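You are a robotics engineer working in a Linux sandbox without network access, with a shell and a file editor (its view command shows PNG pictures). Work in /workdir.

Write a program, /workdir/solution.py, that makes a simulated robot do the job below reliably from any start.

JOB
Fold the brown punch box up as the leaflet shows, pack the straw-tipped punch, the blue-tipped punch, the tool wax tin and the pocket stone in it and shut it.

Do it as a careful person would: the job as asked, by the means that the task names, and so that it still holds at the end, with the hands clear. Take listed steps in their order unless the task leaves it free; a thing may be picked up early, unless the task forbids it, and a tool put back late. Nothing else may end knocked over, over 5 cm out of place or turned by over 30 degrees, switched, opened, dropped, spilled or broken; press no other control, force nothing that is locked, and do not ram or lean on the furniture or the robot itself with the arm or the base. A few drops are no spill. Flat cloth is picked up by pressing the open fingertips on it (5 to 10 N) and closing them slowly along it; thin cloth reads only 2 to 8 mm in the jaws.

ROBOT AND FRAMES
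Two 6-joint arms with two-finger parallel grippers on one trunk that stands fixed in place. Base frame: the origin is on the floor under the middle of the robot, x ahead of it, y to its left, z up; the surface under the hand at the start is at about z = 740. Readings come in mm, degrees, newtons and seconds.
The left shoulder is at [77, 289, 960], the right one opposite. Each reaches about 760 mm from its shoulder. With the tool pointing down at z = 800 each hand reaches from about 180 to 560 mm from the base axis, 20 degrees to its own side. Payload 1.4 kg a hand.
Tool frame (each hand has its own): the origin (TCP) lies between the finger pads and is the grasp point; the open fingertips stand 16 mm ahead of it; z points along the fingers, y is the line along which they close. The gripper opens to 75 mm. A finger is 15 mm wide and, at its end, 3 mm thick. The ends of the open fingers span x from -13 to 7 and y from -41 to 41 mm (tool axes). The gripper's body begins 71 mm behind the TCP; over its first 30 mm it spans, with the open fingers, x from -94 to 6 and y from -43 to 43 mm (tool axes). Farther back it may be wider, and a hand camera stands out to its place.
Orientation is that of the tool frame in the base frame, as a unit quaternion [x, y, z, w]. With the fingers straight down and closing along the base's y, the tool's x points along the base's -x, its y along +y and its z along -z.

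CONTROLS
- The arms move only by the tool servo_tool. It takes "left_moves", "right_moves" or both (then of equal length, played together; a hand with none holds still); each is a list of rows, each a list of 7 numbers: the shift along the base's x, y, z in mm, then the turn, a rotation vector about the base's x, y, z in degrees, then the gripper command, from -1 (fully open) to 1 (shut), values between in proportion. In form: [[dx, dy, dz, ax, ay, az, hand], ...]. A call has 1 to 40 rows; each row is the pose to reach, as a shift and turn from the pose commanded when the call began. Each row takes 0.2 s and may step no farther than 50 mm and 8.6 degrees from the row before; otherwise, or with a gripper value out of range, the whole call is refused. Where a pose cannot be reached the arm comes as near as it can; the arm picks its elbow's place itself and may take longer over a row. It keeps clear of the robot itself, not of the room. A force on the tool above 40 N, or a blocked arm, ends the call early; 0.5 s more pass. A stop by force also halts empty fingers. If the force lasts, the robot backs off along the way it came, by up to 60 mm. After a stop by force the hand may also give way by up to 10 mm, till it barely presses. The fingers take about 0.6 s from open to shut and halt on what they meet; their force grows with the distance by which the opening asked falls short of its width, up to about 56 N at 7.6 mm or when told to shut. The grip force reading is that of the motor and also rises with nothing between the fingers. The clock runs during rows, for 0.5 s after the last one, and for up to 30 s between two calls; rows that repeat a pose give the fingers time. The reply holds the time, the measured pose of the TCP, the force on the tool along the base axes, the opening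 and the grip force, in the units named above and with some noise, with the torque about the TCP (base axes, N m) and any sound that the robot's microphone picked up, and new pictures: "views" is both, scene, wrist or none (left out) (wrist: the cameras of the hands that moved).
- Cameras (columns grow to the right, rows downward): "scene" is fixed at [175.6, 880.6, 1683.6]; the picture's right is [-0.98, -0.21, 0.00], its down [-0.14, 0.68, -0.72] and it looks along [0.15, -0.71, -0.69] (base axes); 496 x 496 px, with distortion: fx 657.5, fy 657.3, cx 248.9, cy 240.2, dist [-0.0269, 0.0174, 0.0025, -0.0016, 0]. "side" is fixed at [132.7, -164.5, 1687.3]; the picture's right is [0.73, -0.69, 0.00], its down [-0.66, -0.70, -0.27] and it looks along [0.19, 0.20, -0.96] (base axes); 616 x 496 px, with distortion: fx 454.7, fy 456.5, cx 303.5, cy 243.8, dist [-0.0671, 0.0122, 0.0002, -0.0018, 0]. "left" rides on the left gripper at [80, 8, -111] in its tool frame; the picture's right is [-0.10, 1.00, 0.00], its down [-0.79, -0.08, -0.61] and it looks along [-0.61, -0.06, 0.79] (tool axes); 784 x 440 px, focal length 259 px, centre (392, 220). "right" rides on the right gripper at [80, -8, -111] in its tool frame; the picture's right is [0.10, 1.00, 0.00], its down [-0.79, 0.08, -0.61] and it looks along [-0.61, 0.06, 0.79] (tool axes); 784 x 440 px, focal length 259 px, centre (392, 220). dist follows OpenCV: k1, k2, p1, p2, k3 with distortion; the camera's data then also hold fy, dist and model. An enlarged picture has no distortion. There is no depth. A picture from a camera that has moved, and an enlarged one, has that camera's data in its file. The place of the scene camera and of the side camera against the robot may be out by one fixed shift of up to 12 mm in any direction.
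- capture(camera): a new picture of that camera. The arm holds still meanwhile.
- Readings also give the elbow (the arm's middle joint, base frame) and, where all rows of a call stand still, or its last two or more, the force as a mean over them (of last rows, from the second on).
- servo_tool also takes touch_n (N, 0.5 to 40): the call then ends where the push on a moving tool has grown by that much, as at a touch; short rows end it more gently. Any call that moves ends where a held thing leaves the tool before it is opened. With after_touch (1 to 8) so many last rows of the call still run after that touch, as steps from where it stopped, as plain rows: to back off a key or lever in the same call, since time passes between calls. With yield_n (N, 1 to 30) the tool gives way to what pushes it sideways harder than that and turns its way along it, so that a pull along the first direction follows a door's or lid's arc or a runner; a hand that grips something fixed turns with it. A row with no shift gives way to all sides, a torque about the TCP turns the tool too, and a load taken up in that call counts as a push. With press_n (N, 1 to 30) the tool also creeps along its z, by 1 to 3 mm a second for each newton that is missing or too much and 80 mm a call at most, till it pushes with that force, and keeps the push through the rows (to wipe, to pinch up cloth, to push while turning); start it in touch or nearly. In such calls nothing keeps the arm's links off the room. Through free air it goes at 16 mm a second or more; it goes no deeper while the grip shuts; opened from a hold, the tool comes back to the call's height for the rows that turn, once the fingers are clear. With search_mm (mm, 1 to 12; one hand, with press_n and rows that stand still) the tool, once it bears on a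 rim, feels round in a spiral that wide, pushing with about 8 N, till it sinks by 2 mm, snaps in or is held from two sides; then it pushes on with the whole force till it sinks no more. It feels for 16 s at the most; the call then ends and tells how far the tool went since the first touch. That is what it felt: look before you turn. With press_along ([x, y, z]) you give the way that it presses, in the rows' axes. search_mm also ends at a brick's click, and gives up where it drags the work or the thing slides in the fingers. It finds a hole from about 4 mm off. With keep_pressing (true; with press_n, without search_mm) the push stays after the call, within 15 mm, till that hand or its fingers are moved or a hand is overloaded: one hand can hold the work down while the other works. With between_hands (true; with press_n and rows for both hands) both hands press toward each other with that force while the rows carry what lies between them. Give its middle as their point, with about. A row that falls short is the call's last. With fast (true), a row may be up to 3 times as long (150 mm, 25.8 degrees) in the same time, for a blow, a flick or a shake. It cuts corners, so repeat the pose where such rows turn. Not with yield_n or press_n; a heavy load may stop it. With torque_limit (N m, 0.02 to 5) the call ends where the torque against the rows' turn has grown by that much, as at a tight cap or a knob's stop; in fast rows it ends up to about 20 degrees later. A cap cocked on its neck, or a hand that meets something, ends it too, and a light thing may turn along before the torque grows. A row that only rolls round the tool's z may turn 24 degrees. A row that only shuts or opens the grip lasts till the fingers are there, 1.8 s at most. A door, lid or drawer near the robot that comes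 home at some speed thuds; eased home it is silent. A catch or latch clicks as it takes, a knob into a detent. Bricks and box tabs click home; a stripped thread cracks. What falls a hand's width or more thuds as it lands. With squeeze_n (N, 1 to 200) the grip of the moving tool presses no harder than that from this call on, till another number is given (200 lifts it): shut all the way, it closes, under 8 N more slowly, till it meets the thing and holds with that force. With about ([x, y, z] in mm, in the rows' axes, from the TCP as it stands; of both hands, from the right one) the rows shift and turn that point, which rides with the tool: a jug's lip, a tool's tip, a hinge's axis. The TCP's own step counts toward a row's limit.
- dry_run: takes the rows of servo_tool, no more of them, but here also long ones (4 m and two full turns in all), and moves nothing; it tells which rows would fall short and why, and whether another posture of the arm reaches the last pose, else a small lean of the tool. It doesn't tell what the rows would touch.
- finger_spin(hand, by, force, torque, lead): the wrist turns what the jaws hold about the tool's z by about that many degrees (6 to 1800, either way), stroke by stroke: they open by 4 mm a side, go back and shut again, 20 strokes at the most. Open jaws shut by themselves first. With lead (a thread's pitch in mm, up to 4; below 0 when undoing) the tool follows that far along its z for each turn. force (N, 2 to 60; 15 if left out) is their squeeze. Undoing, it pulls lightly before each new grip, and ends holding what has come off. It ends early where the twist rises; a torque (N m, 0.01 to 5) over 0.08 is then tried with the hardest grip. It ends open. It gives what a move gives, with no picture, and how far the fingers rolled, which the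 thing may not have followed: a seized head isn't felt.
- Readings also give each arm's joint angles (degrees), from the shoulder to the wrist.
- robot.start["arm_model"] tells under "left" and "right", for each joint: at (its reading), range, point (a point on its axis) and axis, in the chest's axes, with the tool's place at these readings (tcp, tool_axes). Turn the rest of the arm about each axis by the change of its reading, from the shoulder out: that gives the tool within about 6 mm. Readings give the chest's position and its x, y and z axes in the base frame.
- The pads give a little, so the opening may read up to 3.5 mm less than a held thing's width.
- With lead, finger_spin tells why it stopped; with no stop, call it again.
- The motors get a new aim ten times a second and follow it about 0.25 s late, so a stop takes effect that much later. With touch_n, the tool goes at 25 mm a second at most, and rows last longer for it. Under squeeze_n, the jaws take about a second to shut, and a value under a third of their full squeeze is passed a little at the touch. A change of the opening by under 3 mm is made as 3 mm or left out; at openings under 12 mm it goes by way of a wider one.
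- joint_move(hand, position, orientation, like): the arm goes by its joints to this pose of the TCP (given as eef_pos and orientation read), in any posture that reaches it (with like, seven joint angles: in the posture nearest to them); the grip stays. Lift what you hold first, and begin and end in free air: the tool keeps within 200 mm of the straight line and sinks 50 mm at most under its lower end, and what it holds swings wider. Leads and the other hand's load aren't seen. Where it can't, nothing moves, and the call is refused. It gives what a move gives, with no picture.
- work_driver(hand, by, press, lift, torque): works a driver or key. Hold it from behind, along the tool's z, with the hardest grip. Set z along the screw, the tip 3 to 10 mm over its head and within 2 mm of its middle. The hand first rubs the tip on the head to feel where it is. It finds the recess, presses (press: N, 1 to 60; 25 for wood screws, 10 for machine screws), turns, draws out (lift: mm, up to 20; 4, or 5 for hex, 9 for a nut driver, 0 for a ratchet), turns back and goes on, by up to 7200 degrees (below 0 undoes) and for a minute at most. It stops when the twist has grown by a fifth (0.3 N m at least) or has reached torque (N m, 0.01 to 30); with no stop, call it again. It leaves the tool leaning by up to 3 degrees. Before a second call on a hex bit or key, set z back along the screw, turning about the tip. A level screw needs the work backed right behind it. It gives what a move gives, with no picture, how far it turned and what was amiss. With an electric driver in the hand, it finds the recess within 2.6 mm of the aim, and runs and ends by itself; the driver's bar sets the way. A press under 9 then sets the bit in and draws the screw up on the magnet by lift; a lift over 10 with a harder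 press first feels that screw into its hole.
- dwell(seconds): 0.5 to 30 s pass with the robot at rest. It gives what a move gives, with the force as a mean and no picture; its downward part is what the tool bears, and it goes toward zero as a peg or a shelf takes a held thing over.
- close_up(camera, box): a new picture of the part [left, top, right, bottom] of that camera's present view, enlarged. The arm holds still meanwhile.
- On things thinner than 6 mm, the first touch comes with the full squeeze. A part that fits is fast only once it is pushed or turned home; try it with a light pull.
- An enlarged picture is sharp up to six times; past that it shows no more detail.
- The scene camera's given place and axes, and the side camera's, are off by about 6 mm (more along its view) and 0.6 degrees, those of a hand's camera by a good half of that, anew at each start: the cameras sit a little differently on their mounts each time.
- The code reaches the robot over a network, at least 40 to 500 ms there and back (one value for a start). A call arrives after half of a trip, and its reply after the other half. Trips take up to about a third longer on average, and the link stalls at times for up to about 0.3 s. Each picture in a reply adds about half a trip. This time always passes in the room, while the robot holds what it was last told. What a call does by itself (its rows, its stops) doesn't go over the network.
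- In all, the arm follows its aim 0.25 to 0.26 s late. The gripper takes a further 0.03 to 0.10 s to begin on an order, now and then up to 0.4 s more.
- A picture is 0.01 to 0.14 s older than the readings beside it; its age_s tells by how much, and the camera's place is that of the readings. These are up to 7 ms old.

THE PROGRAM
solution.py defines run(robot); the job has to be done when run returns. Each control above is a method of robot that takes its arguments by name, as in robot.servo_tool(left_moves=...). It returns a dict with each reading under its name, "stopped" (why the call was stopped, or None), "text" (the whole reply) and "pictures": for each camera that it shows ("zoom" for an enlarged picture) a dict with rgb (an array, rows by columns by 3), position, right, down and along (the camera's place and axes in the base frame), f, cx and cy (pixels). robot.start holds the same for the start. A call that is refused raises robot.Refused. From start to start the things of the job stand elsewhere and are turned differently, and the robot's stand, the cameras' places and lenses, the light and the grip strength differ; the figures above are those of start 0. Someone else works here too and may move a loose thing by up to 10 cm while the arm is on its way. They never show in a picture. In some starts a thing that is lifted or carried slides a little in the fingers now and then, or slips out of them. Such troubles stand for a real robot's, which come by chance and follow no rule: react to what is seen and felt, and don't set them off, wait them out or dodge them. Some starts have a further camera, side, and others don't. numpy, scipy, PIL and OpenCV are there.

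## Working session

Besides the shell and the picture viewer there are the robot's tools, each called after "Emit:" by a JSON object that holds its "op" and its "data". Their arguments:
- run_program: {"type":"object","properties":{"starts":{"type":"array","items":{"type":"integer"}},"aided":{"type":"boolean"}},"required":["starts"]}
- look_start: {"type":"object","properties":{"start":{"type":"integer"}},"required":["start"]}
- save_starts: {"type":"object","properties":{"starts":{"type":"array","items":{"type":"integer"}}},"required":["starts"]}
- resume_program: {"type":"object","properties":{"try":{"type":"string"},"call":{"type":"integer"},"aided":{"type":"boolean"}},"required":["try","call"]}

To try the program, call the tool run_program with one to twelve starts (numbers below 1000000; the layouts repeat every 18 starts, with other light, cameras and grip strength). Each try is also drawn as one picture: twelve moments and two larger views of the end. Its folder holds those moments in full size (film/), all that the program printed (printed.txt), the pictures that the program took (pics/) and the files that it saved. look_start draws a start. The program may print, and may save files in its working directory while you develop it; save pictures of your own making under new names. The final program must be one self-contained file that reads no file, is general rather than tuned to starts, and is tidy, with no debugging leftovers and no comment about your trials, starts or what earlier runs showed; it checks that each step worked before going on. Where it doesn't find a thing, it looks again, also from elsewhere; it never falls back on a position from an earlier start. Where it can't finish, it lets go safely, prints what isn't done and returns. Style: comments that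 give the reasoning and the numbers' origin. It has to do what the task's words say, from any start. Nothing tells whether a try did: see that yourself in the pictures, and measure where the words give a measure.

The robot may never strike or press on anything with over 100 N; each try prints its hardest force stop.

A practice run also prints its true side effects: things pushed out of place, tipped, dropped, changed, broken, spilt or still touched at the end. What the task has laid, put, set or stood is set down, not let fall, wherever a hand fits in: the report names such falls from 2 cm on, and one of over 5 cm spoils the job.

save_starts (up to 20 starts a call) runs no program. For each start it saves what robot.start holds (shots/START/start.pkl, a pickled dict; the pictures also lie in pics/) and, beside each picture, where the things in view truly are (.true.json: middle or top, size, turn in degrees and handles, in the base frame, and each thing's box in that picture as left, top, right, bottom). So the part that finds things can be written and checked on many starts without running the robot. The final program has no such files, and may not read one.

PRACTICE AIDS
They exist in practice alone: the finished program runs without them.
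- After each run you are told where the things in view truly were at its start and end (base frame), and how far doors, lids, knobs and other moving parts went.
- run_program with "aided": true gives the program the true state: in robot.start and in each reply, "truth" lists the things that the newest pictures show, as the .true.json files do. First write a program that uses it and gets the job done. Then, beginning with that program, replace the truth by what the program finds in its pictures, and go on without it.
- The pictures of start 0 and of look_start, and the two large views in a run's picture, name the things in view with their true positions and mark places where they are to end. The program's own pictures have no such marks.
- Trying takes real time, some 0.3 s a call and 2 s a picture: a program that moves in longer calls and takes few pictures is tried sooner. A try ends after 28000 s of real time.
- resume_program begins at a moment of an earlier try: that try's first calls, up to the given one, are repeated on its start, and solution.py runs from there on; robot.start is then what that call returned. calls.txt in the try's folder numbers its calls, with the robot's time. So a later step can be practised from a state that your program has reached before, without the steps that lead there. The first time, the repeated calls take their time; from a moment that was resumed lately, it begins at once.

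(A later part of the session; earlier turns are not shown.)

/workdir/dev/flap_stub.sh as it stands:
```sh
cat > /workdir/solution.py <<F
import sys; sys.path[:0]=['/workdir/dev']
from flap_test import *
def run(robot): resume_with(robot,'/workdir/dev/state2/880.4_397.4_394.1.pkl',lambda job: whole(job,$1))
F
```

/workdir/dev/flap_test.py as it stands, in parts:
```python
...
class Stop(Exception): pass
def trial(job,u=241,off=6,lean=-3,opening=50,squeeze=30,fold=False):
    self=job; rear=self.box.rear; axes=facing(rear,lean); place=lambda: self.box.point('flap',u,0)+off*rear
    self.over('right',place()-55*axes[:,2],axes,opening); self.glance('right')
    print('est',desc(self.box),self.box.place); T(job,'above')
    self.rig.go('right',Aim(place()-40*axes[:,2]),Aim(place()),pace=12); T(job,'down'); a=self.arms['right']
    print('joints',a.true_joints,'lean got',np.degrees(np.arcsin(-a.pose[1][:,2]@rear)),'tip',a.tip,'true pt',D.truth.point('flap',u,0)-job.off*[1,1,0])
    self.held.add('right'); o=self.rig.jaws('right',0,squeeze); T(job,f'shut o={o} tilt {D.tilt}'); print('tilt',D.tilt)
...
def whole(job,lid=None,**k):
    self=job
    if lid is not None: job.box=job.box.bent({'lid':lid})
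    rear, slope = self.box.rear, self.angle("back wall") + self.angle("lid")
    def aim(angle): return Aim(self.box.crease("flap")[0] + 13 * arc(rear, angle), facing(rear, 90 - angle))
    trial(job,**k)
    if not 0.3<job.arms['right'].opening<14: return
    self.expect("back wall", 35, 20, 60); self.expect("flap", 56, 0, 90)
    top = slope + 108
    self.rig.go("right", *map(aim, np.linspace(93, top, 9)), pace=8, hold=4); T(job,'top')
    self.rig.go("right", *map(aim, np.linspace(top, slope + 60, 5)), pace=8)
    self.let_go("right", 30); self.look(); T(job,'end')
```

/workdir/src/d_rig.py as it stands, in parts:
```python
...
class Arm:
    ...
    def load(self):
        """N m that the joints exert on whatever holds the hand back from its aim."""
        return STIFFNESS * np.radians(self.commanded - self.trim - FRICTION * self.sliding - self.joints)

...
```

```bash
cd /workdir && sed -n 1,44p src/b_box.py; grep -n "FOR_FLAP" src/*.py; sed -i 's/def trial(job,u=241,off=6,lean=-3,opening=50,squeeze=30,fold=False):/def trial(job,u=241,off=6,lean=-3,opening=50,squeeze=30,fold=False,dz=0):/; s/place=lambda: self.box.point(.flap.,u,0)+off\*rear$/place=lambda: self.box.point("flap",u,0)+off*rear+dz*UP/' dev/flap_test.py && sed -i 's/np.linspace(93, top, 9)/np.linspace(90-k.get("lean",-3), top, 11)/' dev/flap_test.py && grep -n "dz\|linspace" dev/flap_test.py && bash dev/flap_stub.sh 'lid=-0.3,off=4,dz=-4.5' && cat solution.py
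```

```text
from a_geom import *
# ----------------------------------------------------------------------------------------------
# The box. Flat coordinates (u, v) start in the middle of the base, u toward the lid and v to the
# left; w is the distance from the card's middle plane toward the inside. The outlines were
# measured in enlarged pictures of the flat blank.
# ----------------------------------------------------------------------------------------------
CARD = 3.0
WALL = 48.0


def mirrored(points):
    return [(u, -v) for u, v in points]


def both_halves(points):
    return points + mirrored(points[::-1])


def blank_panels():
    """name: (parent, a point of the crease, direction from the crease into the panel, outline).
    Each outline begins and ends on the panel's own crease."""
    panels = {
        "base": (None, (0, 0), (1, 0), both_halves([(-64, 76.5), (64.3, 76.5)])),
        "front wall": ("base", (-64, 0), (-1, 0), both_halves([(-64, 76.4), (-69, 77.6), (-109.1, 77.6)])),
        "wall top": ("front wall", (-109.1, 0), (-1, 0), both_halves([(-109.1, 73.5), (-115.8, 73.5)])),
        "inner wall": ("wall top", (-115.8, 0), (-1, 0), both_halves(
            [(-115.8, 73.5), (-157, 70.4), (-157, 59.4), (-160, 57.7), (-160, 26.4), (-157, 24.7)])),
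        "back wall": ("base", (64.3, 0), (1, 0), both_halves([(64.3, 76.3), (109.4, 76.3)])),
        "lid": ("back wall", (109.4, 0), (1, 0), both_halves([(109.4, 72.3), (227.9, 72.3)])),
        "flap": ("lid", (227.9, 0), (1, 0), both_halves([(227.9, 67), (264, 55.5)])),
    }
    side = [(-60.5, 76.5), (-60.5, 120.9), (61, 120.9), (61, 76.5)]
    front_ear = [(-60.5, 79.4), (-117.8, 79.4), (-117.8, 109), (-98, 119.2), (-60.5, 119.2)]
    back_ear = [(61, 79.4), (113.6, 79.4), (113.6, 109.3), (94.5, 119.2), (61, 119.2)]
    wing = [(116, 72.3), (117.5, 79), (122.5, 86.5), (131, 94), (143, 101.5), (156.5, 108.4),
            (207, 108.4), (220.5, 72.3)]
    for name, sign, flip in (("left", 1, list), ("right", -1, mirrored)):
        panels[name + " side"] = ("base", (0, sign * 76.5), (0, sign), flip(side))
        panels[name + " front ear"] = (name + " side", (-60.5, sign * 99), (-1, 0), flip(front_ear))
        panels[name + " back ear"] = (name + " side", (61, sign * 99), (1, 0), flip(back_ear))
        panels[name + " wing"] = ("lid", (170, sign * 71.8), (0, sign), flip(wing))
    return panels


src/g_bench.py:12:FOR_FLAP = (400, -125, 105)
src/h_carry.py:75:        outlines += [Box().placed(*place).outlines()[0] for place in (FOR_BACK, *FOR_WING.values(), FOR_FLAP, FOR_PACKING)]
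src/i_fold.py:325:        self.move_box(FOR_FLAP)
5:def trial(job,u=241,off=6,lean=-3,opening=50,squeeze=30,fold=False,dz=0):
6:    self=job; rear=self.box.rear; axes=facing(rear,lean); place=lambda: self.box.point("flap",u,0)+off*rear+dz*UP
40:    self.rig.go("right", *map(aim, np.linspace(90-k.get("lean",-3), top, 11)), pace=8, hold=4); T(job,'top')
41:    self.rig.go("right", *map(aim, np.linspace(top, slope + 60, 5)), pace=8)
import sys; sys.path[:0]=['/workdir/dev']
from flap_test import *
def run(robot): resume_with(robot,'/workdir/dev/state2/880.4_397.4_394.1.pkl',lambda job: whole(job,lid=-0.3,off=4,dz=-4.5))
```

Emit:
{"op": "resume_program", "data": {"try": "109_start780020", "call": 470, "aided": true}}

```text
start 780020: the program ran to its end; ended at 914 s after 15 calls; force stops 0; side effects: punch box flap is still touched; picture: runs/118_start780020/film.png
truly, at the start (base frame, mm): brown punch box middle [432.0, 108.0, 741.0], turned 109.0 degrees; straw-tipped punch middle [285.0, 329.0, 749.0], turned 34.0 degrees; brown punch box inside top [430.0, 108.0, 743.0], turned 109.0 degrees; blue-tipped punch middle [279.0, 236.0, 748.0], turned -18.0 degrees; tool wax tin middle [378.0, -185.0, 749.0], turned -155.0 degrees; pocket stone middle [458.0, -149.0, 748.0], turned -146.0 degrees; brown punch box left lid wing middle [300.0, -32.0, 741.0], turned to 0.0 degrees (shut 90.0, open 0.0); brown punch box lid middle [273.0, 52.0, 741.0], turned to -0.0 degrees (shut 90.0, open 0.0); brown punch box lid flap middle [201.0, 27.0, 741.0], turned to 0.0 degrees (shut 90.0, open 0.0); brown punch box right side middle [399.0, 202.0, 741.0], turned to -0.0 degrees (shut 90.0, open 0.0); brown punch box right back ear middle [318.0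, 173.0, 741.0], turned to 0.0 degrees (shut 90.0, open 0.0); brown punch box left back ear middle [384.0, -14.0, 741.0], turned to 0.0 degrees (shut 90.0, open 0.0); brown punch box back wall middle [350.0, 80.0, 741.0], turned to -0.0 degrees (shut 90.0, open 0.0); brown punch box right front ear middle [483.0, 231.0, 741.0], turned to -0.0 degrees (shut 90.0, open 0.0); brown punch box right lid wing middle [241.0, 135.0, 741.0], turned to 0.0 degrees (shut 90.0, open 0.0); brown punch box left side middle [465.0, 15.0, 741.0], turned to -0.0 degrees (shut 90.0, open 0.0)
truly, at the end (base frame, mm): brown punch box middle [402.0, -149.0, 744.0], turned 14.0 degrees; straw-tipped punch middle [285.0, 329.0, 749.0], turned 34.0 degrees; brown punch box inside top [402.0, -147.0, 745.0], turned 14.0 degrees; blue-tipped punch middle [411.0, 337.0, 748.0], turned 0.0 degrees; tool wax tin middle [331.0, -312.0, 749.0], turned -155.0 degrees; pocket stone middle [515.0, -238.0, 748.0], turned -90.0 degrees; brown punch box lid flap middle [348.0, 65.0, 831.0], turned to 4.6 degrees (shut 90.0, open 0.0); brown punch box lid middle [365.0, 1.0, 793.0], turned to -1.3 degrees (shut 90.0, open 0.0); brown punch box right lid wing middle [436.0, 13.0, 809.0], turned to 87.9 degrees (shut 90.0, open 0.0); brown punch box left lid wing middle [296.0, -22.0, 809.0], turned to 88.6 degrees (shut 90.0, open 0.0); brown punch box back wall middle [382.0, -68.0, 753.0], turned to 32.5 degrees (shut 90.0, open 0.0); brown punch box right back ear middle [437.0, -80.0, 764.0], turned to 95.8 degrees (shut 90.0, open 0.0); brown punch box left back ear middle [338.0, -105.0, 764.0], turned to 96.5 degrees (shut 90.0, open 0.0); brown punch box right side middle [476.0, -130.0, 767.0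], turned to 90.4 degrees (shut 90.0, open 0.0); brown punch box left side middle [328.0, -167.0, 767.0], turned to 90.2 degrees (shut 90.0, open 0.0); brown punch box wall top middle [417.0, -207.0, 792.0], turned to 83.6 degrees (shut 90.0, open 0.0)
truly, parts that move: brown punch box left lid wing turns from 90 (shut) to 0 (open) degrees: 0 at the start, 0 to 88.6 on the way, 88.6 at the end; brown punch box lid turns from 90 (shut) to 0 (open) degrees: -0 at the start, -1.3 to -0 on the way, -1.3 at the end; brown punch box lid flap turns from 90 (shut) to 0 (open) degrees: 0 at the start, -4.5 to 4.6 on the way, 4.6 at the end; brown punch box right side turns from 90 (shut) to 0 (open) degrees: -0 at the start, -0 to 90.4 on the way, 90.4 at the end; brown punch box right back ear turns from 90 (shut) to 0 (open) degrees: 0 at the start, 0 to 96.1 on the way, 95.8 at the end; brown punch box left back ear turns from 90 (shut) to 0 (open) degrees: 0 at the start, 0 to 96.8 on the way, 96.5 at the end; brown punch box back wall turns from 90 (shut) to 0 (open) degrees: -0 at the start, -0 to 37.1 on the way, 32.5 at the end; brown punch box right front ear turns from 90 (shut) to 0 (open) degrees: -0 at the start, -0 to 89.6 on the way, 89.6 at the end
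est fw=90 wt=84 iw=95 bw=38 l=-2 ls=90 lfe=90 lbe=97 lw=86 rs=90 rfe=90 rbe=96 rw=86 [ 401.9 -125.2  105. ]
    T 484 above [ 401. -126.  105.] fw=89 wt=84 iw=95 bw=37 f=-4 ls=90 lfe=90 lbe=97 lw=89 rs=90 rfe=90 rbe=96 rw=88
    T 486 down [ 401. -126.  105.] fw=89 wt=84 iw=95 bw=37 f=-4 ls=90 lfe=90 lbe=97 lw=89 rs=90 rfe=90 rbe=96 rw=88
joints [47.8 56.4 48.4 70.2 86.7 32.9] lean got -5.594505403267151 tip [350.6  81.  109.7] true pt [344.9  72.5 106.7]
  !! 487 servo_tool [] stopped in row 1 (right hand): the held thing left the tool; the commanded pose is now the measured one
    T 489 shut o=0.3 tilt 2 [ 402. -149.  104.] fw=89 wt=84 iw=95 bw=32 l=-1 f=5 ls=90 lfe=90 lbe=96 lw=89 rs=90 rfe=90 rbe=96 rw=88
```

```bash
cd /workdir && python3 - <<'E'
import pickle
s=pickle.load(open('shots/0/start.pkl','rb'))
print([j['range'] for j in s['arm_model']['right']['joints']] if 'joints' in s['arm_model']['right'] else s['arm_model']['right'])
E
bash dev/flap_stub.sh 'lid=-0.3,u=241,off=-1,dz=-4.5,lean=20,opening=44'
```

```text
{'at': [18.73, 17.44, 0.0, 90.83, 71.29, 89.68, 18.86], 'range': [[-148.0, 173.0], [-88.0, 118.0], [0.0, 0.0], [2.0, 175.0], [-88.0, 88.0], [2.0, 178.0], [-118.0, 118.0]], 'point': [[60.0, -300.0, -40.9], [78.9, -293.6, 0.0], [78.9, -293.6, 0.0], [153.9, -268.1, 251.9], [392.0, -187.4, 232.0], [430.0, -174.5, 158.3], [392.7, -187.0, 122.7]], 'axis': [[0.0, 0.0, 1.0], [-0.3212, 0.947, 0.0], [0.0, 0.0, 0.0], [-0.3212, 0.947, 0.0], [-0.3212, 0.947, 0.0], [-0.947, -0.3212, -0.0075], [0.0053, 0.0076, -1.0]], 'slides': [False, False, False, False, False, False, False], 'tcp': [349.4, -185.9, -8.5], 'tool_axes': [[-1.0, 0.0023, -0.0053], [0.0022, 1.0, 0.0076], [0.0053, 0.0076, -1.0]]}
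```

Emit:
{"op": "resume_program", "data": {"try": "109_start780020", "call": 470, "aided": true}}

```text
start 780020: the program ran to its end; ended at 936 s after 25 calls; force stops 0; side effects: none; picture: runs/119_start780020/film.png
truly, at the start (base frame, mm): brown punch box middle [432.0, 108.0, 741.0], turned 109.0 degrees; straw-tipped punch middle [285.0, 329.0, 749.0], turned 34.0 degrees; brown punch box inside top [430.0, 108.0, 743.0], turned 109.0 degrees; blue-tipped punch middle [279.0, 236.0, 748.0], turned -18.0 degrees; tool wax tin middle [378.0, -185.0, 749.0], turned -155.0 degrees; pocket stone middle [458.0, -149.0, 748.0], turned -146.0 degrees; brown punch box left lid wing middle [300.0, -32.0, 741.0], turned to 0.0 degrees (shut 90.0, open 0.0); brown punch box lid middle [273.0, 52.0, 741.0], turned to -0.0 degrees (shut 90.0, open 0.0); brown punch box lid flap middle [201.0, 27.0, 741.0], turned to 0.0 degrees (shut 90.0, open 0.0); brown punch box right side middle [399.0, 202.0, 741.0], turned to -0.0 degrees (shut 90.0, open 0.0); brown punch box right back ear middle [318.0, 173.0, 741.0], turned to 0.0 degrees (shut 90.0, open 0.0); brown punch box left back ear middle [384.0, -14.0, 741.0], turned to 0.0 degrees (shut 90.0, open 0.0); brown punch box back wall middle [350.0, 80.0, 741.0], turned to -0.0 degrees (shut 90.0, open 0.0); brown punch box right front ear middle [483.0, 231.0, 741.0], turned to -0.0 degrees (shut 90.0, open 0.0); brown punch box right lid wing middle [241.0, 135.0, 741.0], turned to 0.0 degrees (shut 90.0, open 0.0); brown punch box left side middle [465.0, 15.0, 741.0], turned to -0.0 degrees (shut 90.0, open 0.0)
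truly, at the end (base frame, mm): brown punch box middle [394.0, -140.0, 741.0], turned 16.0 degrees; brown punch box inside top [394.0, -139.0, 743.0], turned 16.0 degrees; blue-tipped punch middle [411.0, 337.0, 748.0], turned 0.0 degrees; tool wax tin middle [331.0, -312.0, 749.0], turned -155.0 degrees; pocket stone middle [515.0, -238.0, 748.0], turned -90.0 degrees; brown punch box lid flap middle [339.0, 52.0, 848.0], turned to 60.8 degrees (shut 90.0, open 0.0); brown punch box right lid wing middle [424.0, 19.0, 814.0], turned to 87.8 degrees (shut 90.0, open 0.0); brown punch box wall top middle [411.0, -199.0, 787.0], turned to 83.6 degrees (shut 90.0, open 0.0); brown punch box lid middle [353.0, 5.0, 798.0], turned to -0.9 degrees (shut 90.0, open 0.0); brown punch box inner wall middle [410.0, -195.0, 765.0], turned to 95.5 degrees (shut 90.0, open 0.0); brown punch box front wall middle [412.0, -202.0, 764.0], turned to 89.4 degrees (shut 90.0, open 0.0); brown punch box left front ear middle [365.0, -212.0, 764.0], turned to 89.6 degrees (shut 90.0, open 0.0); brown punch box right front ear middle [457.0, -186.0, 764.0], turned to 89.6 degrees (shut 90.0, open 0.0); brown punch box left side middle [321.0, -161.0, 764.0], turned to 90.2 degrees (shut 90.0, open 0.0); brown punch box left lid wing middle [285.0, -21.0, 814.0], turned to 88.6 degrees (shut 90.0, open 0.0); brown punch box right side middle [468.0, -119.0, 764.0], turned to 90.4 degrees (shut 90.0, open 0.0)
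truly, parts that move: brown punch box left lid wing turns from 90 (shut) to 0 (open) degrees: 0 at the start, 0 to 88.6 on the way, 88.6 at the end; brown punch box lid turns from 90 (shut) to 0 (open) degrees: -0 at the start, -0.9 to 3.1 on the way, -0.9 at the end; brown punch box lid flap turns from 90 (shut) to 0 (open) degrees: 0 at the start, -4.5 to 114.4 on the way, 60.8 at the end; brown punch box right side turns from 90 (shut) to 0 (open) degrees: -0 at the start, -0 to 90.4 on the way, 90.4 at the end; brown punch box right back ear turns from 90 (shut) to 0 (open) degrees: 0 at the start, 0 to 96.1 on the way, 95.7 at the end; brown punch box left back ear turns from 90 (shut) to 0 (open) degrees: 0 at the start, 0 to 96.8 on the way, 96.3 at the end; brown punch box back wall turns from 90 (shut) to 0 (open) degrees: -0 at the start, -0 to 37.1 on the way, 33.6 at the end; brown punch box right front ear turns from 90 (shut) to 0 (open) degrees: -0 at the start, -0 to 89.6 on the way, 89.6 at the end
est fw=90 wt=84 iw=95 bw=37 l=-1 ls=90 lfe=90 lbe=96 lw=88 rs=90 rfe=90 rbe=95 rw=87 [ 402.6 -127.3  105.3]
    T 484 above [ 401. -126.  105.] fw=89 wt=84 iw=95 bw=37 f=-4 ls=90 lfe=90 lbe=97 lw=89 rs=90 rfe=90 rbe=96 rw=88
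    T 486 down [ 401. -126.  105.] fw=89 wt=84 iw=95 bw=37 f=-4 ls=90 lfe=90 lbe=97 lw=89 rs=90 rfe=90 rbe=96 rw=88
joints [ 53.8  50.6  60.7  62.2 105.2  40.7] lean got 7.6141388986216825 tip [349.1  71.8  99.9] true pt [344.9  72.5 106.7]
    T 488 shut o=2.3 tilt 4 [ 388. -129.  101.] fw=89 wt=84 iw=95 bw=34 l=3 f=50 ls=90 lfe=90 lbe=97 lw=89 rs=90 rfe=90 rbe=96 rw=88
    T 490 top [ 432. -117.  118.] fw=89 wt=84 iw=95 bw=35 l=2 f=114 ls=90 lfe=90 lbe=96 lw=89 rs=90 rfe=90 rbe=96 rw=88
    T 499 end [ 394. -140.  106.] fw=89 wt=84 iw=96 bw=34 l=-1 f=61 ls=90 lfe=90 lbe=96 lw=89 rs=90 rfe=90 rbe=96 rw=88
```

```bash
cd /workdir && bash dev/flap_stub.sh 'lid=-0.3,off=6,dz=5'
```

```text
(no output)
```

Emit:
{"op": "resume_program", "data": {"try": "109_start780020", "call": 470, "aided": true}}

```text
start 780020: the program ran to its end; ended at 912 s after 12 calls; force stops 0; side effects: punch box flap is still touched; picture: runs/120_start780020/film.png
truly, at the start (base frame, mm): brown punch box middle [432.0, 108.0, 741.0], turned 109.0 degrees; straw-tipped punch middle [285.0, 329.0, 749.0], turned 34.0 degrees; brown punch box inside top [430.0, 108.0, 743.0], turned 109.0 degrees; blue-tipped punch middle [279.0, 236.0, 748.0], turned -18.0 degrees; tool wax tin middle [378.0, -185.0, 749.0], turned -155.0 degrees; pocket stone middle [458.0, -149.0, 748.0], turned -146.0 degrees; brown punch box left lid wing middle [300.0, -32.0, 741.0], turned to 0.0 degrees (shut 90.0, open 0.0); brown punch box lid middle [273.0, 52.0, 741.0], turned to -0.0 degrees (shut 90.0, open 0.0); brown punch box lid flap middle [201.0, 27.0, 741.0], turned to 0.0 degrees (shut 90.0, open 0.0); brown punch box right side middle [399.0, 202.0, 741.0],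 turned to -0.0 degrees (shut 90.0, open 0.0); brown punch box right back ear middle [318.0, 173.0, 741.0], turned to 0.0 degrees (shut 90.0, open 0.0); brown punch box left back ear middle [384.0, -14.0, 741.0], turned to 0.0 degrees (shut 90.0, open 0.0); brown punch box back wall middle [350.0, 80.0, 741.0], turned to -0.0 degrees (shut 90.0, open 0.0); brown punch box right front ear middle [483.0, 231.0, 741.0], turned to -0.0 degrees (shut 90.0, open 0.0); brown punch box right lid wing middle [241.0, 135.0, 741.0], turned to 0.0 degrees (shut 90.0, open 0.0); brown punch box left side middle [465.0, 15.0, 741.0], turned to -0.0 degrees (shut 90.0, open 0.0)
truly, at the end (base frame, mm): brown punch box middle [402.0, -141.0, 742.0], turned 14.0 degrees; straw-tipped punch middle [285.0, 329.0, 749.0], turned 34.0 degrees; brown punch box inside top [401.0, -139.0, 743.0], turned 14.0 degrees; blue-tipped punch middle [411.0, 337.0, 748.0], turned 0.0 degrees; tool wax tin middle [331.0, -312.0, 749.0], turned -155.0 degrees; pocket stone middle [515.0, -238.0, 748.0], turned -90.0 degrees; brown punch box lid flap middle [350.0, 68.0, 842.0], turned to -2.5 degrees (shut 90.0, open 0.0); brown punch box lid middle [366.0, 5.0, 800.0], turned to -0.8 degrees (shut 90.0, open 0.0); brown punch box left lid wing middle [297.0, -19.0, 815.0], turned to 88.6 degrees (shut 90.0, open 0.0); brown punch box right lid wing middle [438.0, 16.0, 815.0], turned to 87.9 degrees (shut 90.0, open 0.0); brown punch box back wall middle [382.0, -60.0, 754.0], turned to 34.6 degrees (shut 90.0, open 0.0); brown punch box left back ear middle [338.0, -97.0, 764.0], turned to 96.6 degrees (shut 90.0, open 0.0); brown punch box right back ear middle [438.0, -72.0, 764.0], turned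 to 95.9 degrees (shut 90.0, open 0.0); brown punch box left side middle [328.0, -159.0, 764.0], turned to 90.2 degrees (shut 90.0, open 0.0); brown punch box right side middle [476.0, -122.0, 764.0], turned to 90.4 degrees (shut 90.0, open 0.0); brown punch box wall top middle [416.0, -200.0, 787.0], turned to 83.6 degrees (shut 90.0, open 0.0)
truly, parts that move: brown punch box left lid wing turns from 90 (shut) to 0 (open) degrees: 0 at the start, 0 to 88.6 on the way, 88.6 at the end; brown punch box lid turns from 90 (shut) to 0 (open) degrees: -0 at the start, -0.8 to -0 on the way, -0.8 at the end; brown punch box lid flap turns from 90 (shut) to 0 (open) degrees: 0 at the start, -4.5 to 0 on the way, -2.5 at the end; brown punch box right side turns from 90 (shut) to 0 (open) degrees: -0 at the start, -0 to 90.4 on the way, 90.4 at the end; brown punch box right back ear turns from 90 (shut) to 0 (open) degrees: 0 at the start, 0 to 96.1 on the way, 95.9 at the end; brown punch box left back ear turns from 90 (shut) to 0 (open) degrees: 0 at the start, 0 to 96.8 on the way, 96.6 at the end; brown punch box back wall turns from 90 (shut) to 0 (open) degrees: -0 at the start, -0 to 37.1 on the way, 34.6 at the end; brown punch box right front ear turns from 90 (shut) to 0 (open) degrees: -0 at the start, -0 to 89.6 on the way, 89.6 at the end
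est fw=90 wt=84 iw=95 bw=38 l=-2 ls=90 lfe=90 lbe=97 lw=86 rs=90 rfe=90 rbe=96 rw=86 [ 400.5 -125.   105. ]
    T 482 above [ 401. -126.  105.] fw=89 wt=84 iw=95 bw=37 f=-4 ls=90 lfe=90 lbe=97 lw=89 rs=90 rfe=90 rbe=96 rw=88
    T 484 down [ 401. -126.  105.] fw=89 wt=84 iw=95 bw=37 f=-4 ls=90 lfe=90 lbe=97 lw=89 rs=90 rfe=90 rbe=96 rw=88
joints [48.  53.8 52.6 67.7 86.4 33.4] lean got -6.371539530109646 tip [346.   80.9 112.6] true pt [344.9  72.5 106.7]
    T 486 shut o=0.0 tilt 0 [ 402. -141.  104.] fw=89 wt=84 iw=95 bw=35 l=-1 f=-2 ls=90 lfe=90 lbe=97 lw=89 rs=90 rfe=90 rbe=96 rw=88
```

```bash
cd /workdir && cat runs/119_start780020/log.txt | cut -c1-260 | head -50; grep -n "def go" -A25 src/*.py | cut -d- -f3- | head -60
```

```text
  JM 475 left
  JM 476 right
  483 trial/glance ok n207 0.78 d[ 1.6 -1.3  0.3] f=-4+4
est fw=90 wt=84 iw=95 bw=37 l=-1 ls=90 lfe=90 lbe=96 lw=88 rs=90 rfe=90 rbe=95 rw=87 [ 402.6 -127.3  105.3]
    T 484 above [ 401. -126.  105.] fw=89 wt=84 iw=95 bw=37 f=-4 ls=90 lfe=90 lbe=97 lw=89 rs=90 rfe=90 rbe=96 rw=88
    T 486 down [ 401. -126.  105.] fw=89 wt=84 iw=95 bw=37 f=-4 ls=90 lfe=90 lbe=97 lw=89 rs=90 rfe=90 rbe=96 rw=88
joints [ 53.8  50.6  60.7  62.2 105.2  40.7] lean got 7.6141388986216825 tip [349.1  71.8  99.9] true pt [344.9  72.5 106.7]
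    T 488 shut o=2.3 tilt 4 [ 388. -129.  101.] fw=89 wt=84 iw=95 bw=34 l=3 f=50 ls=90 lfe=90 lbe=97 lw=89 rs=90 rfe=90 rbe=96 rw=88
tilt 4
    T 490 top [ 432. -117.  118.] fw=89 wt=84 iw=95 bw=35 l=2 f=114 ls=90 lfe=90 lbe=96 lw=89 rs=90 rfe=90 rbe=96 rw=88
  498 whole/look ok n478 0.68 d[1.4 0.8 0.5] bw=34-1 f=61-4
    T 499 end [ 394. -140.  106.] fw=89 wt=84 iw=96 bw=34 l=-1 f=61 ls=90 lfe=90 lbe=96 lw=89 rs=90 rfe=90 rbe=96 rw=88
src/d_rig.py:282:    def go(self, hand, *path, **options):
        self.move({hand: path}, **options)

    def travel(self, goals, height):
        """Takes the hands to their goals by way of `height`, and settles them there."""
        paths = {}
        for hand, goal in goals.items():
            arm = self.arms[hand]
            here, goal = arm.aim, goal.after(arm.aim)
            up, above = (at_height(aim.tip, max(aim.tip[2], height)) for aim in (here, goal))
            if np.linalg.norm((goal.tip - here.tip)[:2]) < 20 and np.linalg.norm(turn_of(goal.axes @ here.axes.T)) < 20:
                up = above = (here.tip + goal.tip) / 2
            middle, roll = (up + above) / 2, turn_of(goal.axes @ here.axes.T)
            # The short way round can lead through the wrist's stop; the way by its middle cannot.
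            halfway = turn(roll / 2) @ here.axes if np.linalg.norm(roll) < 110 else attitude(arm.azimuth(middle))
            # The arm trails its aim and would cut the corner, so it waits a row before it goes down.
            paths[hand] = [Aim(up, force=ZERO), Aim(middle, halfway), Aim(above, goal.axes, goal.opening), Aim(), goal]
        self.move(paths, pace=35)
        self.settle(*goals)

    def settle(self, *hands):
        """In free air: closes the gap between where the fingertips are and where they should be."""
        wanted = {hand: self.arms[hand].aim for hand in hands}
        for attempt in range(3):
            for hand in hands:
                self.arms[hand].anchor()
```

```bash
cd /workdir && cat src/c_*.py | head -330
```

```text
from b_box import *
# ----------------------------------------------------------------------------------------------
# Seeing. Colours are log ratios, which do not depend on brightness. In every camera the card is
# about 0.055 redder (log R/G) than the table, and grey things are about 0.3 less warm (log R/B).
# ----------------------------------------------------------------------------------------------
CARD_HUE = 0.055


def log_colours(rgb, blur):
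    logs = np.log(cv2.GaussianBlur(rgb.astype(np.float32), (0, 0), blur) + 4)
    return logs[..., 0] - logs[..., 1], logs[..., 0] - logs[..., 2], logs.mean(2)


def evenly_lit(red, warm):
    """Lamp and daylight mix unevenly, and light that is warmer by 1 is also redder by 0.44. Card
    and table agree in warm - 1.15 red, so what that has near a pixel is the light's doing, all
    but the 15 % or so that come from the wood's own grain."""
    def smooth(image):
        """Mostly over 12 px; a faint wide blur fills in where no wood is near."""
        small = cv2.resize(image, None, fx=0.25, fy=0.25, interpolation=cv2.INTER_AREA)
        return cv2.GaussianBlur(small, (0, 0), 3) + 0.02 * cv2.GaussianBlur(small, (0, 0), 16)

    drift = (warm - 1.15 * red) / (1 - 1.15 * 0.44)
    wood = (drift > -0.15) & (drift < 0.4) & (abs(red - 0.44 * warm - 0.015) < 0.045)
    wood = cv2.erode(wood.astype(np.float32), disc(3))
    drift = 0.85 * cv2.resize(smooth(drift * wood) / (smooth(wood) + 1e-3), red.shape[::-1])
    return red - 0.44 * drift, warm - drift


def disc(radius):
    return cv2.getStructuringElement(cv2.MORPH_ELLIPSE, (2 * radius + 1,) * 2)


def lookup(image, px, outside=0.0):
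    """The image's values at pixel positions of any shape (..., 2)."""
    flat = (px.reshape(-1, 2) - 0.5).astype(np.float32)
    padded = np.resize(flat, (len(flat) // 1000 + 1, 1000, 2))
    values = cv2.remap(image, padded, None, cv2.INTER_LINEAR, borderValue=outside)
    return values.ravel()[:len(flat)].reshape(px.shape[:-1])


class View:
    """A picture with its camera's place and its colour maps, which count from the table's colour."""

    def __init__(self, picture, table=None):
        self.rgb = picture["rgb"]
        self.place = picture["position"] - TABLE_TOP
        self.axes = np.array([picture[k] for k in ("right", "down", "along")]).T
        self.focal = np.array([picture["f"], picture.get("fy", picture["f"])])
        self.middle = np.array([picture["cx"], picture["cy"]])
        self.distortion = picture.get("dist")
        colours = log_colours(self.rgb, 1.3)
        self.table = self.table_colour(colours) if table is None else table
        red, warm = colours[0] - self.table[0], colours[1] - self.table[1]
        self.red, self.warm = evenly_lit(red, warm)
        self.light = log_colours(self.rgb, 0.6)[2]
        self.shade = colours[2] - np.percentile(colours[2], 85)
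        # Card in deep shadow turns redder, so what is dark without being red is not card.
        foreign = (np.minimum(warm, self.warm) < -0.17) | (red > 0.38) | ((self.shade < -1) & (red < CARD_HUE))
        foreign = cv2.morphologyEx(foreign.astype(np.uint8), cv2.MORPH_OPEN, disc(2))
        self.clear = 1 - cv2.dilate(foreign, disc(2)).astype(np.float32)

    def table_colour(self, colours):
        """Most of the work area is table or card, both bright and warm; the table is the less red."""
        area = np.array([(x, y, 0.0) for x in range(270, 600, 6) for y in range(-360, 300, 6)])
        red, warm, light = (lookup(c, self.project(area), np.nan) for c in colours)
        bright = light > np.nanpercentile(light, 80) - 0.5
        wood = bright & (warm > np.percentile(warm[bright], 70) - 0.17)
        return np.percentile(red[wood], 30), np.percentile(warm[wood], 30)

    def project(self, points):
        local = (points - self.place) @ self.axes
        depth = np.maximum(local[..., 2], 1.0)
        x, y = local[..., 0] / depth, local[..., 1] / depth
        if self.distortion is not None:
            k1, k2, p1, p2, _ = self.distortion
            r2 = np.minimum(x * x + y * y, 1.0)
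            gain = 1 + k1 * r2 + k2 * r2 * r2
            x, y = (x * gain + 2 * p1 * x * y + p2 * (r2 + 2 * x * x),
                    y * gain + 2 * p2 * x * y + p1 * (r2 + 2 * y * y))
        return np.stack([x, y], -1) * self.focal + self.middle

    def nudge(self, change, pivot):
        """Moves the camera: three shifts, then three turns about `pivot`."""
        R = turn(change[3:])
        self.place = pivot + R @ (self.place - pivot) + change[:3]
        self.axes = R @ self.axes


def card_hits(frames, eye, points):
    """For each panel and point: how far beyond the point the line of sight meets the panel
    (below 0 where the panel hides the point), and NaN where it misses it."""
    R, t = frames
    start = np.einsum("kji,kj->ki", R, eye - t)[:, None]
    ray = (points - eye) @ R
    reach = -start[..., 2] / np.where(abs(ray[..., 2]) < 1e-6, 1e-6, ray[..., 2])
    on_card = panel_under(start[..., :2] + reach[..., None] * ray[..., :2]) == np.arange(len(R))[:, None]
    return np.where(on_card & (reach > 0), (reach - 1) * np.linalg.norm(points - eye, axis=1), np.nan)


class Edges:
    """The edges of a box as a view should show them. Two things mark an edge: the step of hue
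    where card ends against the table, and the dark band of flutes where a cut faces the camera."""

    def __init__(self, view, box, panels):
        self.view = view
        frames = box.frames()
        chosen = np.isin(EDGE_PANEL, [NAMES.index(name) for name in panels])
        panel = EDGE_PANEL[chosen]
        R = frames[0][panel]
        place = np.einsum("nij,nj->ni", R, EDGE_PLACE[chosen]) + frames[1][panel]
        out = np.einsum("nij,nj->ni", R, EDGE_OUT[chosen])
        along = np.cross(R[:, :, 2], out)
        to_eye = unit(view.place - place)
        across = unit(np.cross(along, to_eye))
        across *= np.where((across * out).sum(1) < 0, -1, 1)[:, None]
        px = view.project(place)
        sideways = view.project(place + across) - px
        tangent = view.project(place + along) - px
        stretch = unit(tangent) * np.maximum(3, 3.2 * np.linalg.norm(tangent, axis=1, keepdims=True))
        normal = unit(tangent)[:, ::-1] * [-1, 1]
        scale = (sideways * normal).sum(1)
        normal, scale = normal * np.sign(scale)[:, None], abs(scale)
        width = np.where(EDGE_CUT[chosen], abs((R[:, :, 2] * across).sum(1)), 1) * CARD * scale
        hits = card_hits(frames, view.place, place)
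        hits[panel, np.arange(len(panel))] = np.nan
        seen = ~(hits < -3).any(0) & (abs((along * to_eye).sum(1)) < 0.95)
        seen &= ((px > 3) & (px < np.array(view.light.shape[::-1]) - 3)).all(1)
        beyond = place + across * ((width / 2 + 3.5) / np.maximum(scale, 1e-3))[:, None]
        rim = np.isnan(card_hits(frames, view.place, beyond)).all(0)
        rim &= abs((out * across).sum(1)) > 0.15
        band = EDGE_CUT[chosen] & ((out * to_eye).sum(1) > 0) & (width > 1.0)
        keep = seen & (rim | band)
        self.panel, self.place, self.across = panel[keep], place[keep], across[keep]
        self.px, self.stretch, self.normal = px[keep], stretch[keep], normal[keep]
        self.width, self.rim, self.band = width[keep], rim[keep], band[keep]

    def evidence(self, offsets):
        """For each edge point and each offset across the edge (px): the strength of the edge
        there (1 is a clear one), and whether the picture is free of other things there."""
        def read(image, across, lengths=np.linspace(-1, 1, 6)):
            px = self.px[:, None] + (offsets + across[:, None])[..., None] * self.normal[:, None]
            return lookup(image, px + np.multiply.outer(lengths, self.stretch)[:, :, None])

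        view, half = self.view, self.width / 2
        free = np.minimum(read(view.clear, half + 2.5, [0.0]), read(view.clear, -half - 2.5, [0.0]))[0] > 0.5
        within, beyond = read(view.red, half - 2).mean(0) / CARD_HUE, read(view.red, half + 2).mean(0) / CARD_HUE
        hue = (within - beyond) / 0.8 * np.clip(2.6 - 1.8 * beyond, 0, 1)
        inside = (read(view.light, half * 0.4) + read(view.light, -half * 0.4)) / 2
        sides = np.array([read(view.light, half + 1.2), read(view.light, -half - 1.2)])
        level = sides.mean(1)
        dark = (level.min(0) + 0.3 * np.minimum(np.ptp(level, axis=0), 0.25) - inside.mean(0)) / 0.2
        fluted = (inside.std(0) - sides.std(1).mean(0)) / 0.1
        band = np.maximum(dark, 0.15 * dark) + fluted + 0.3 * np.clip(hue, -1, 1) * self.rim[:, None]
        return np.where(self.band[:, None], band, hue) * free, free

    def support(self):
        """For each edge point: 1 where the picture bears it out, -1 where not, 0 where hidden."""
        strength, free = self.evidence(np.arange(-1.5, 1.6, 0.75))
        return np.clip(2.5 * strength.max(1) - 1.4, -1, 1) * free[:, 2]


def search_box(view, box, panels, reach, spacing, yaws):
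    """The best place within `reach` on a grid: card hue just inside the outline, table outside."""
    edges = Edges(view, box, panels)
    if not any(box.angles.values()):
        rim = EDGE_CUT & (panel_under((EDGE_PLACE + 8 * EDGE_OUT)[:, :2]) < 0)
        place, across = EDGE_PLACE[rim], EDGE_OUT[rim]
    else:
        R = turn(UP * box.yaw)
        place, across = (edges.place[edges.rim] - box.centre) @ R, edges.across[edges.rim] @ R
    every = max(1, len(place) // 110)
    pairs = place[::every] + np.array([-1, 1])[:, None, None] * across[::every] * max(3, spacing * 0.8)
    hue = np.where(view.clear > 0.5, np.clip(view.red / CARD_HUE, 0, 1), np.nan).astype(np.float32)
    steps = np.arange(-reach, reach + 0.1, spacing)
    centres = box.centre + np.array([(x, y, 0) for x in steps for y in steps])
    best = (-np.inf, box)
    for yaw in box.yaw + np.asarray(yaws):
        px = view.project(centres[:, None, None] + pairs @ turn(UP * yaw).T)
        values = lookup(hue, px, np.nan)
        scores = np.nan_to_num(values[:, 0] - values[:, 1] - 0.2).sum(1)
        if scores.max() > best[0]:
            best = (scores.max(), Box(centres[scores.argmax()], wrap(yaw), box.angles))
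    return best[1]


def edge_misses(view, box, panels, radius, pivot):
    """How far (px) each edge in the picture lies from the model's, how far that can be trusted,
    and how it changes with the camera's place (6), the box's (3) and each crease's angle."""
    edges = Edges(view, box, panels)
    offsets = np.arange(-radius, radius + 0.1, 0.5)
    strength, _ = edges.evidence(offsets)
    ranked = np.tanh(strength / 1.5) * (1 - 0.25 * (offsets / radius) ** 2)
    peak, rows = ranked.argmax(1), np.arange(len(strength))
    inner = np.clip(peak, 1, len(offsets) - 2)
    a, b, c = (strength[rows, inner + i] for i in (-1, 0, 1))
    miss = offsets[inner] + 0.5 * np.clip(0.5 * (a - c) / np.minimum(a - 2 * b + c, -1e-6), -1, 1)
    trust = np.clip(2 * b - 0.8, 0, 1) * (peak == inner) * np.where(edges.band, 1, 0.6)
    pull = np.stack([((view.project(edges.place + e * 0.1) - edges.px) * edges.normal).sum(1) * 10
                     for e in np.eye(3)], 1)

    def twist(about):
        return np.radians(np.cross(edges.place - about, pull))

    columns = [-pull, -twist(pivot), pull[:, :2], twist(box.centre)[:, 2:]]
    for k, name in enumerate(NAMES[1:], 1):
        crease, into = box.crease(name)
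        axis = np.cross(into, box.inward(PANELS[name][0]))
        columns.append((twist(crease) @ axis * CARRIES[edges.panel, k])[:, None])
    return miss, trust, np.hstack(columns)


def fit_box(views, box, camera_play, box_play, angle_play, panels=NAMES, radii=(9, 6, 4, 3, 2, 2)):
    """Draws the model's edges onto the pictures', by moving the cameras, the box and the creases,
    each held back by its play (one standard deviation; mm and degrees). Returns the box and the
    information that the edges give about the cameras' places and then the box's numbers."""
    shared = 6 * len(views)
    plays = np.r_[np.tile(np.repeat(camera_play, 3), len(views)), box_play[0], box_play,
                  [angle_play.get(name, 0) for name in NAMES[1:]]]
    prior = np.diag(1 / np.maximum(plays, 1e-3) ** 2)
    total, pivot = np.zeros(len(plays)), box.centre
    for radius in radii:
        miss, trust, slopes = zip(*(edge_misses(view, box, panels, radius, pivot) for view in views))
        miss, trust = np.concatenate(miss), np.concatenate(trust)
        J = np.hstack([block_diag(*(s[:, :6] for s in slopes)), np.vstack(slopes)[:, 6:]])
        step = np.zeros(len(plays))
        for scale in np.geomspace(radius, max(0.8, radius / 4), 6):
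            # Neighbouring points share their errors, hence the low weight for each.
            weight = trust / (1 + ((miss - J @ step) / scale) ** 2) ** 2 / (1.5 * scale ** 2)
            information = J.T @ (J * weight[:, None])
            step = np.linalg.solve(information + prior, J.T @ (weight * miss) - prior @ total)
        total += step
        for view, change in zip(views, step[:shared].reshape(-1, 6)):
            view.nudge(change, pivot)
        x, y, yaw, *bends = step[shared:]
        angles = {name: box.angles[name] + bend for name, bend in zip(NAMES[1:], bends) if name in angle_play}
        box = Box(box.centre + vec(x, y), wrap(box.yaw + yaw), {**box.angles, **angles})
    return box, information


def agreement(views, box, panels=NAMES):
    """How many edge points the pictures bear out, and their share of those in sight."""
    support = np.concatenate([Edges(view, box, panels).support() for view in views])
    return (support > 0).sum(), (support > 0).sum() / max(1, (support != 0).sum())


def scan_creases(views, box, scans):
    """The box with each crease of `scans` at the angle in its range that the pictures bear out
    best. A panel carries those beyond it, so a wrong angle further out can mislead the scan. It
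    therefore starts from what is expected, from the low ends, and from a coarse scan of the first
    two creases together."""
    def rating(trial, names):
        panels = [panel for panel in NAMES if set(names) & set(lineage(panel))]
        return sum(np.maximum(Edges(view, trial, panels).support(), -0.3).sum() for view in views)

    def best(start, names, step):
        grid = product(*(np.arange(scans[name][0], scans[name][1] + 1, step) for name in names))
        return max((start.bent(dict(zip(names, angles))) for angles in grid), key=partial(rating, names=names))

    results = []
    for trial in (box, box.bent({name: low for name, (low, _) in scans.items()}), best(box, list(scans)[:2], 5)):
        for name in scans:
            trial = best(trial, [name], 2.5)
        results.append(trial)
    return max(results, key=partial(rating, names=scans))


def locate_box(views, box, scans, reach=0):
    """Measures the box, starting from its last known state. `scans` gives the range of each crease
    that has just been worked. With `reach` it is first searched for that far around."""
    steady = [name for name in NAMES if not set(lineage(name)) & set(scans)]
    give = {name: 1.5 * len(views) for name in NAMES[1:] if box.angles[name] not in (0, LOCKED.get(name))}
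    if reach:
        guesses = [search_box(view, box, steady, reach, 6, np.arange(-45, 46, 5)) for view in views]
        guesses = [fit_box(views, guess, (0, 0), (10, 4), {}, steady, (9, 6, 4))[0] for guess in guesses]
        box = max(guesses, key=lambda guess: agreement(views, guess, steady)[0])
    box = fit_box(views, box, (0.7, 0.15), (8, 3), give, steady, (9, 6, 4, 3))[0]
    box = scan_creases(views, box, scans) if scans else box
    return fit_box(views, box, (0.7, 0.15), (3, 1), {**give, **dict.fromkeys(scans, 3)}, radii=(4, 3, 2, 2))[0]
```

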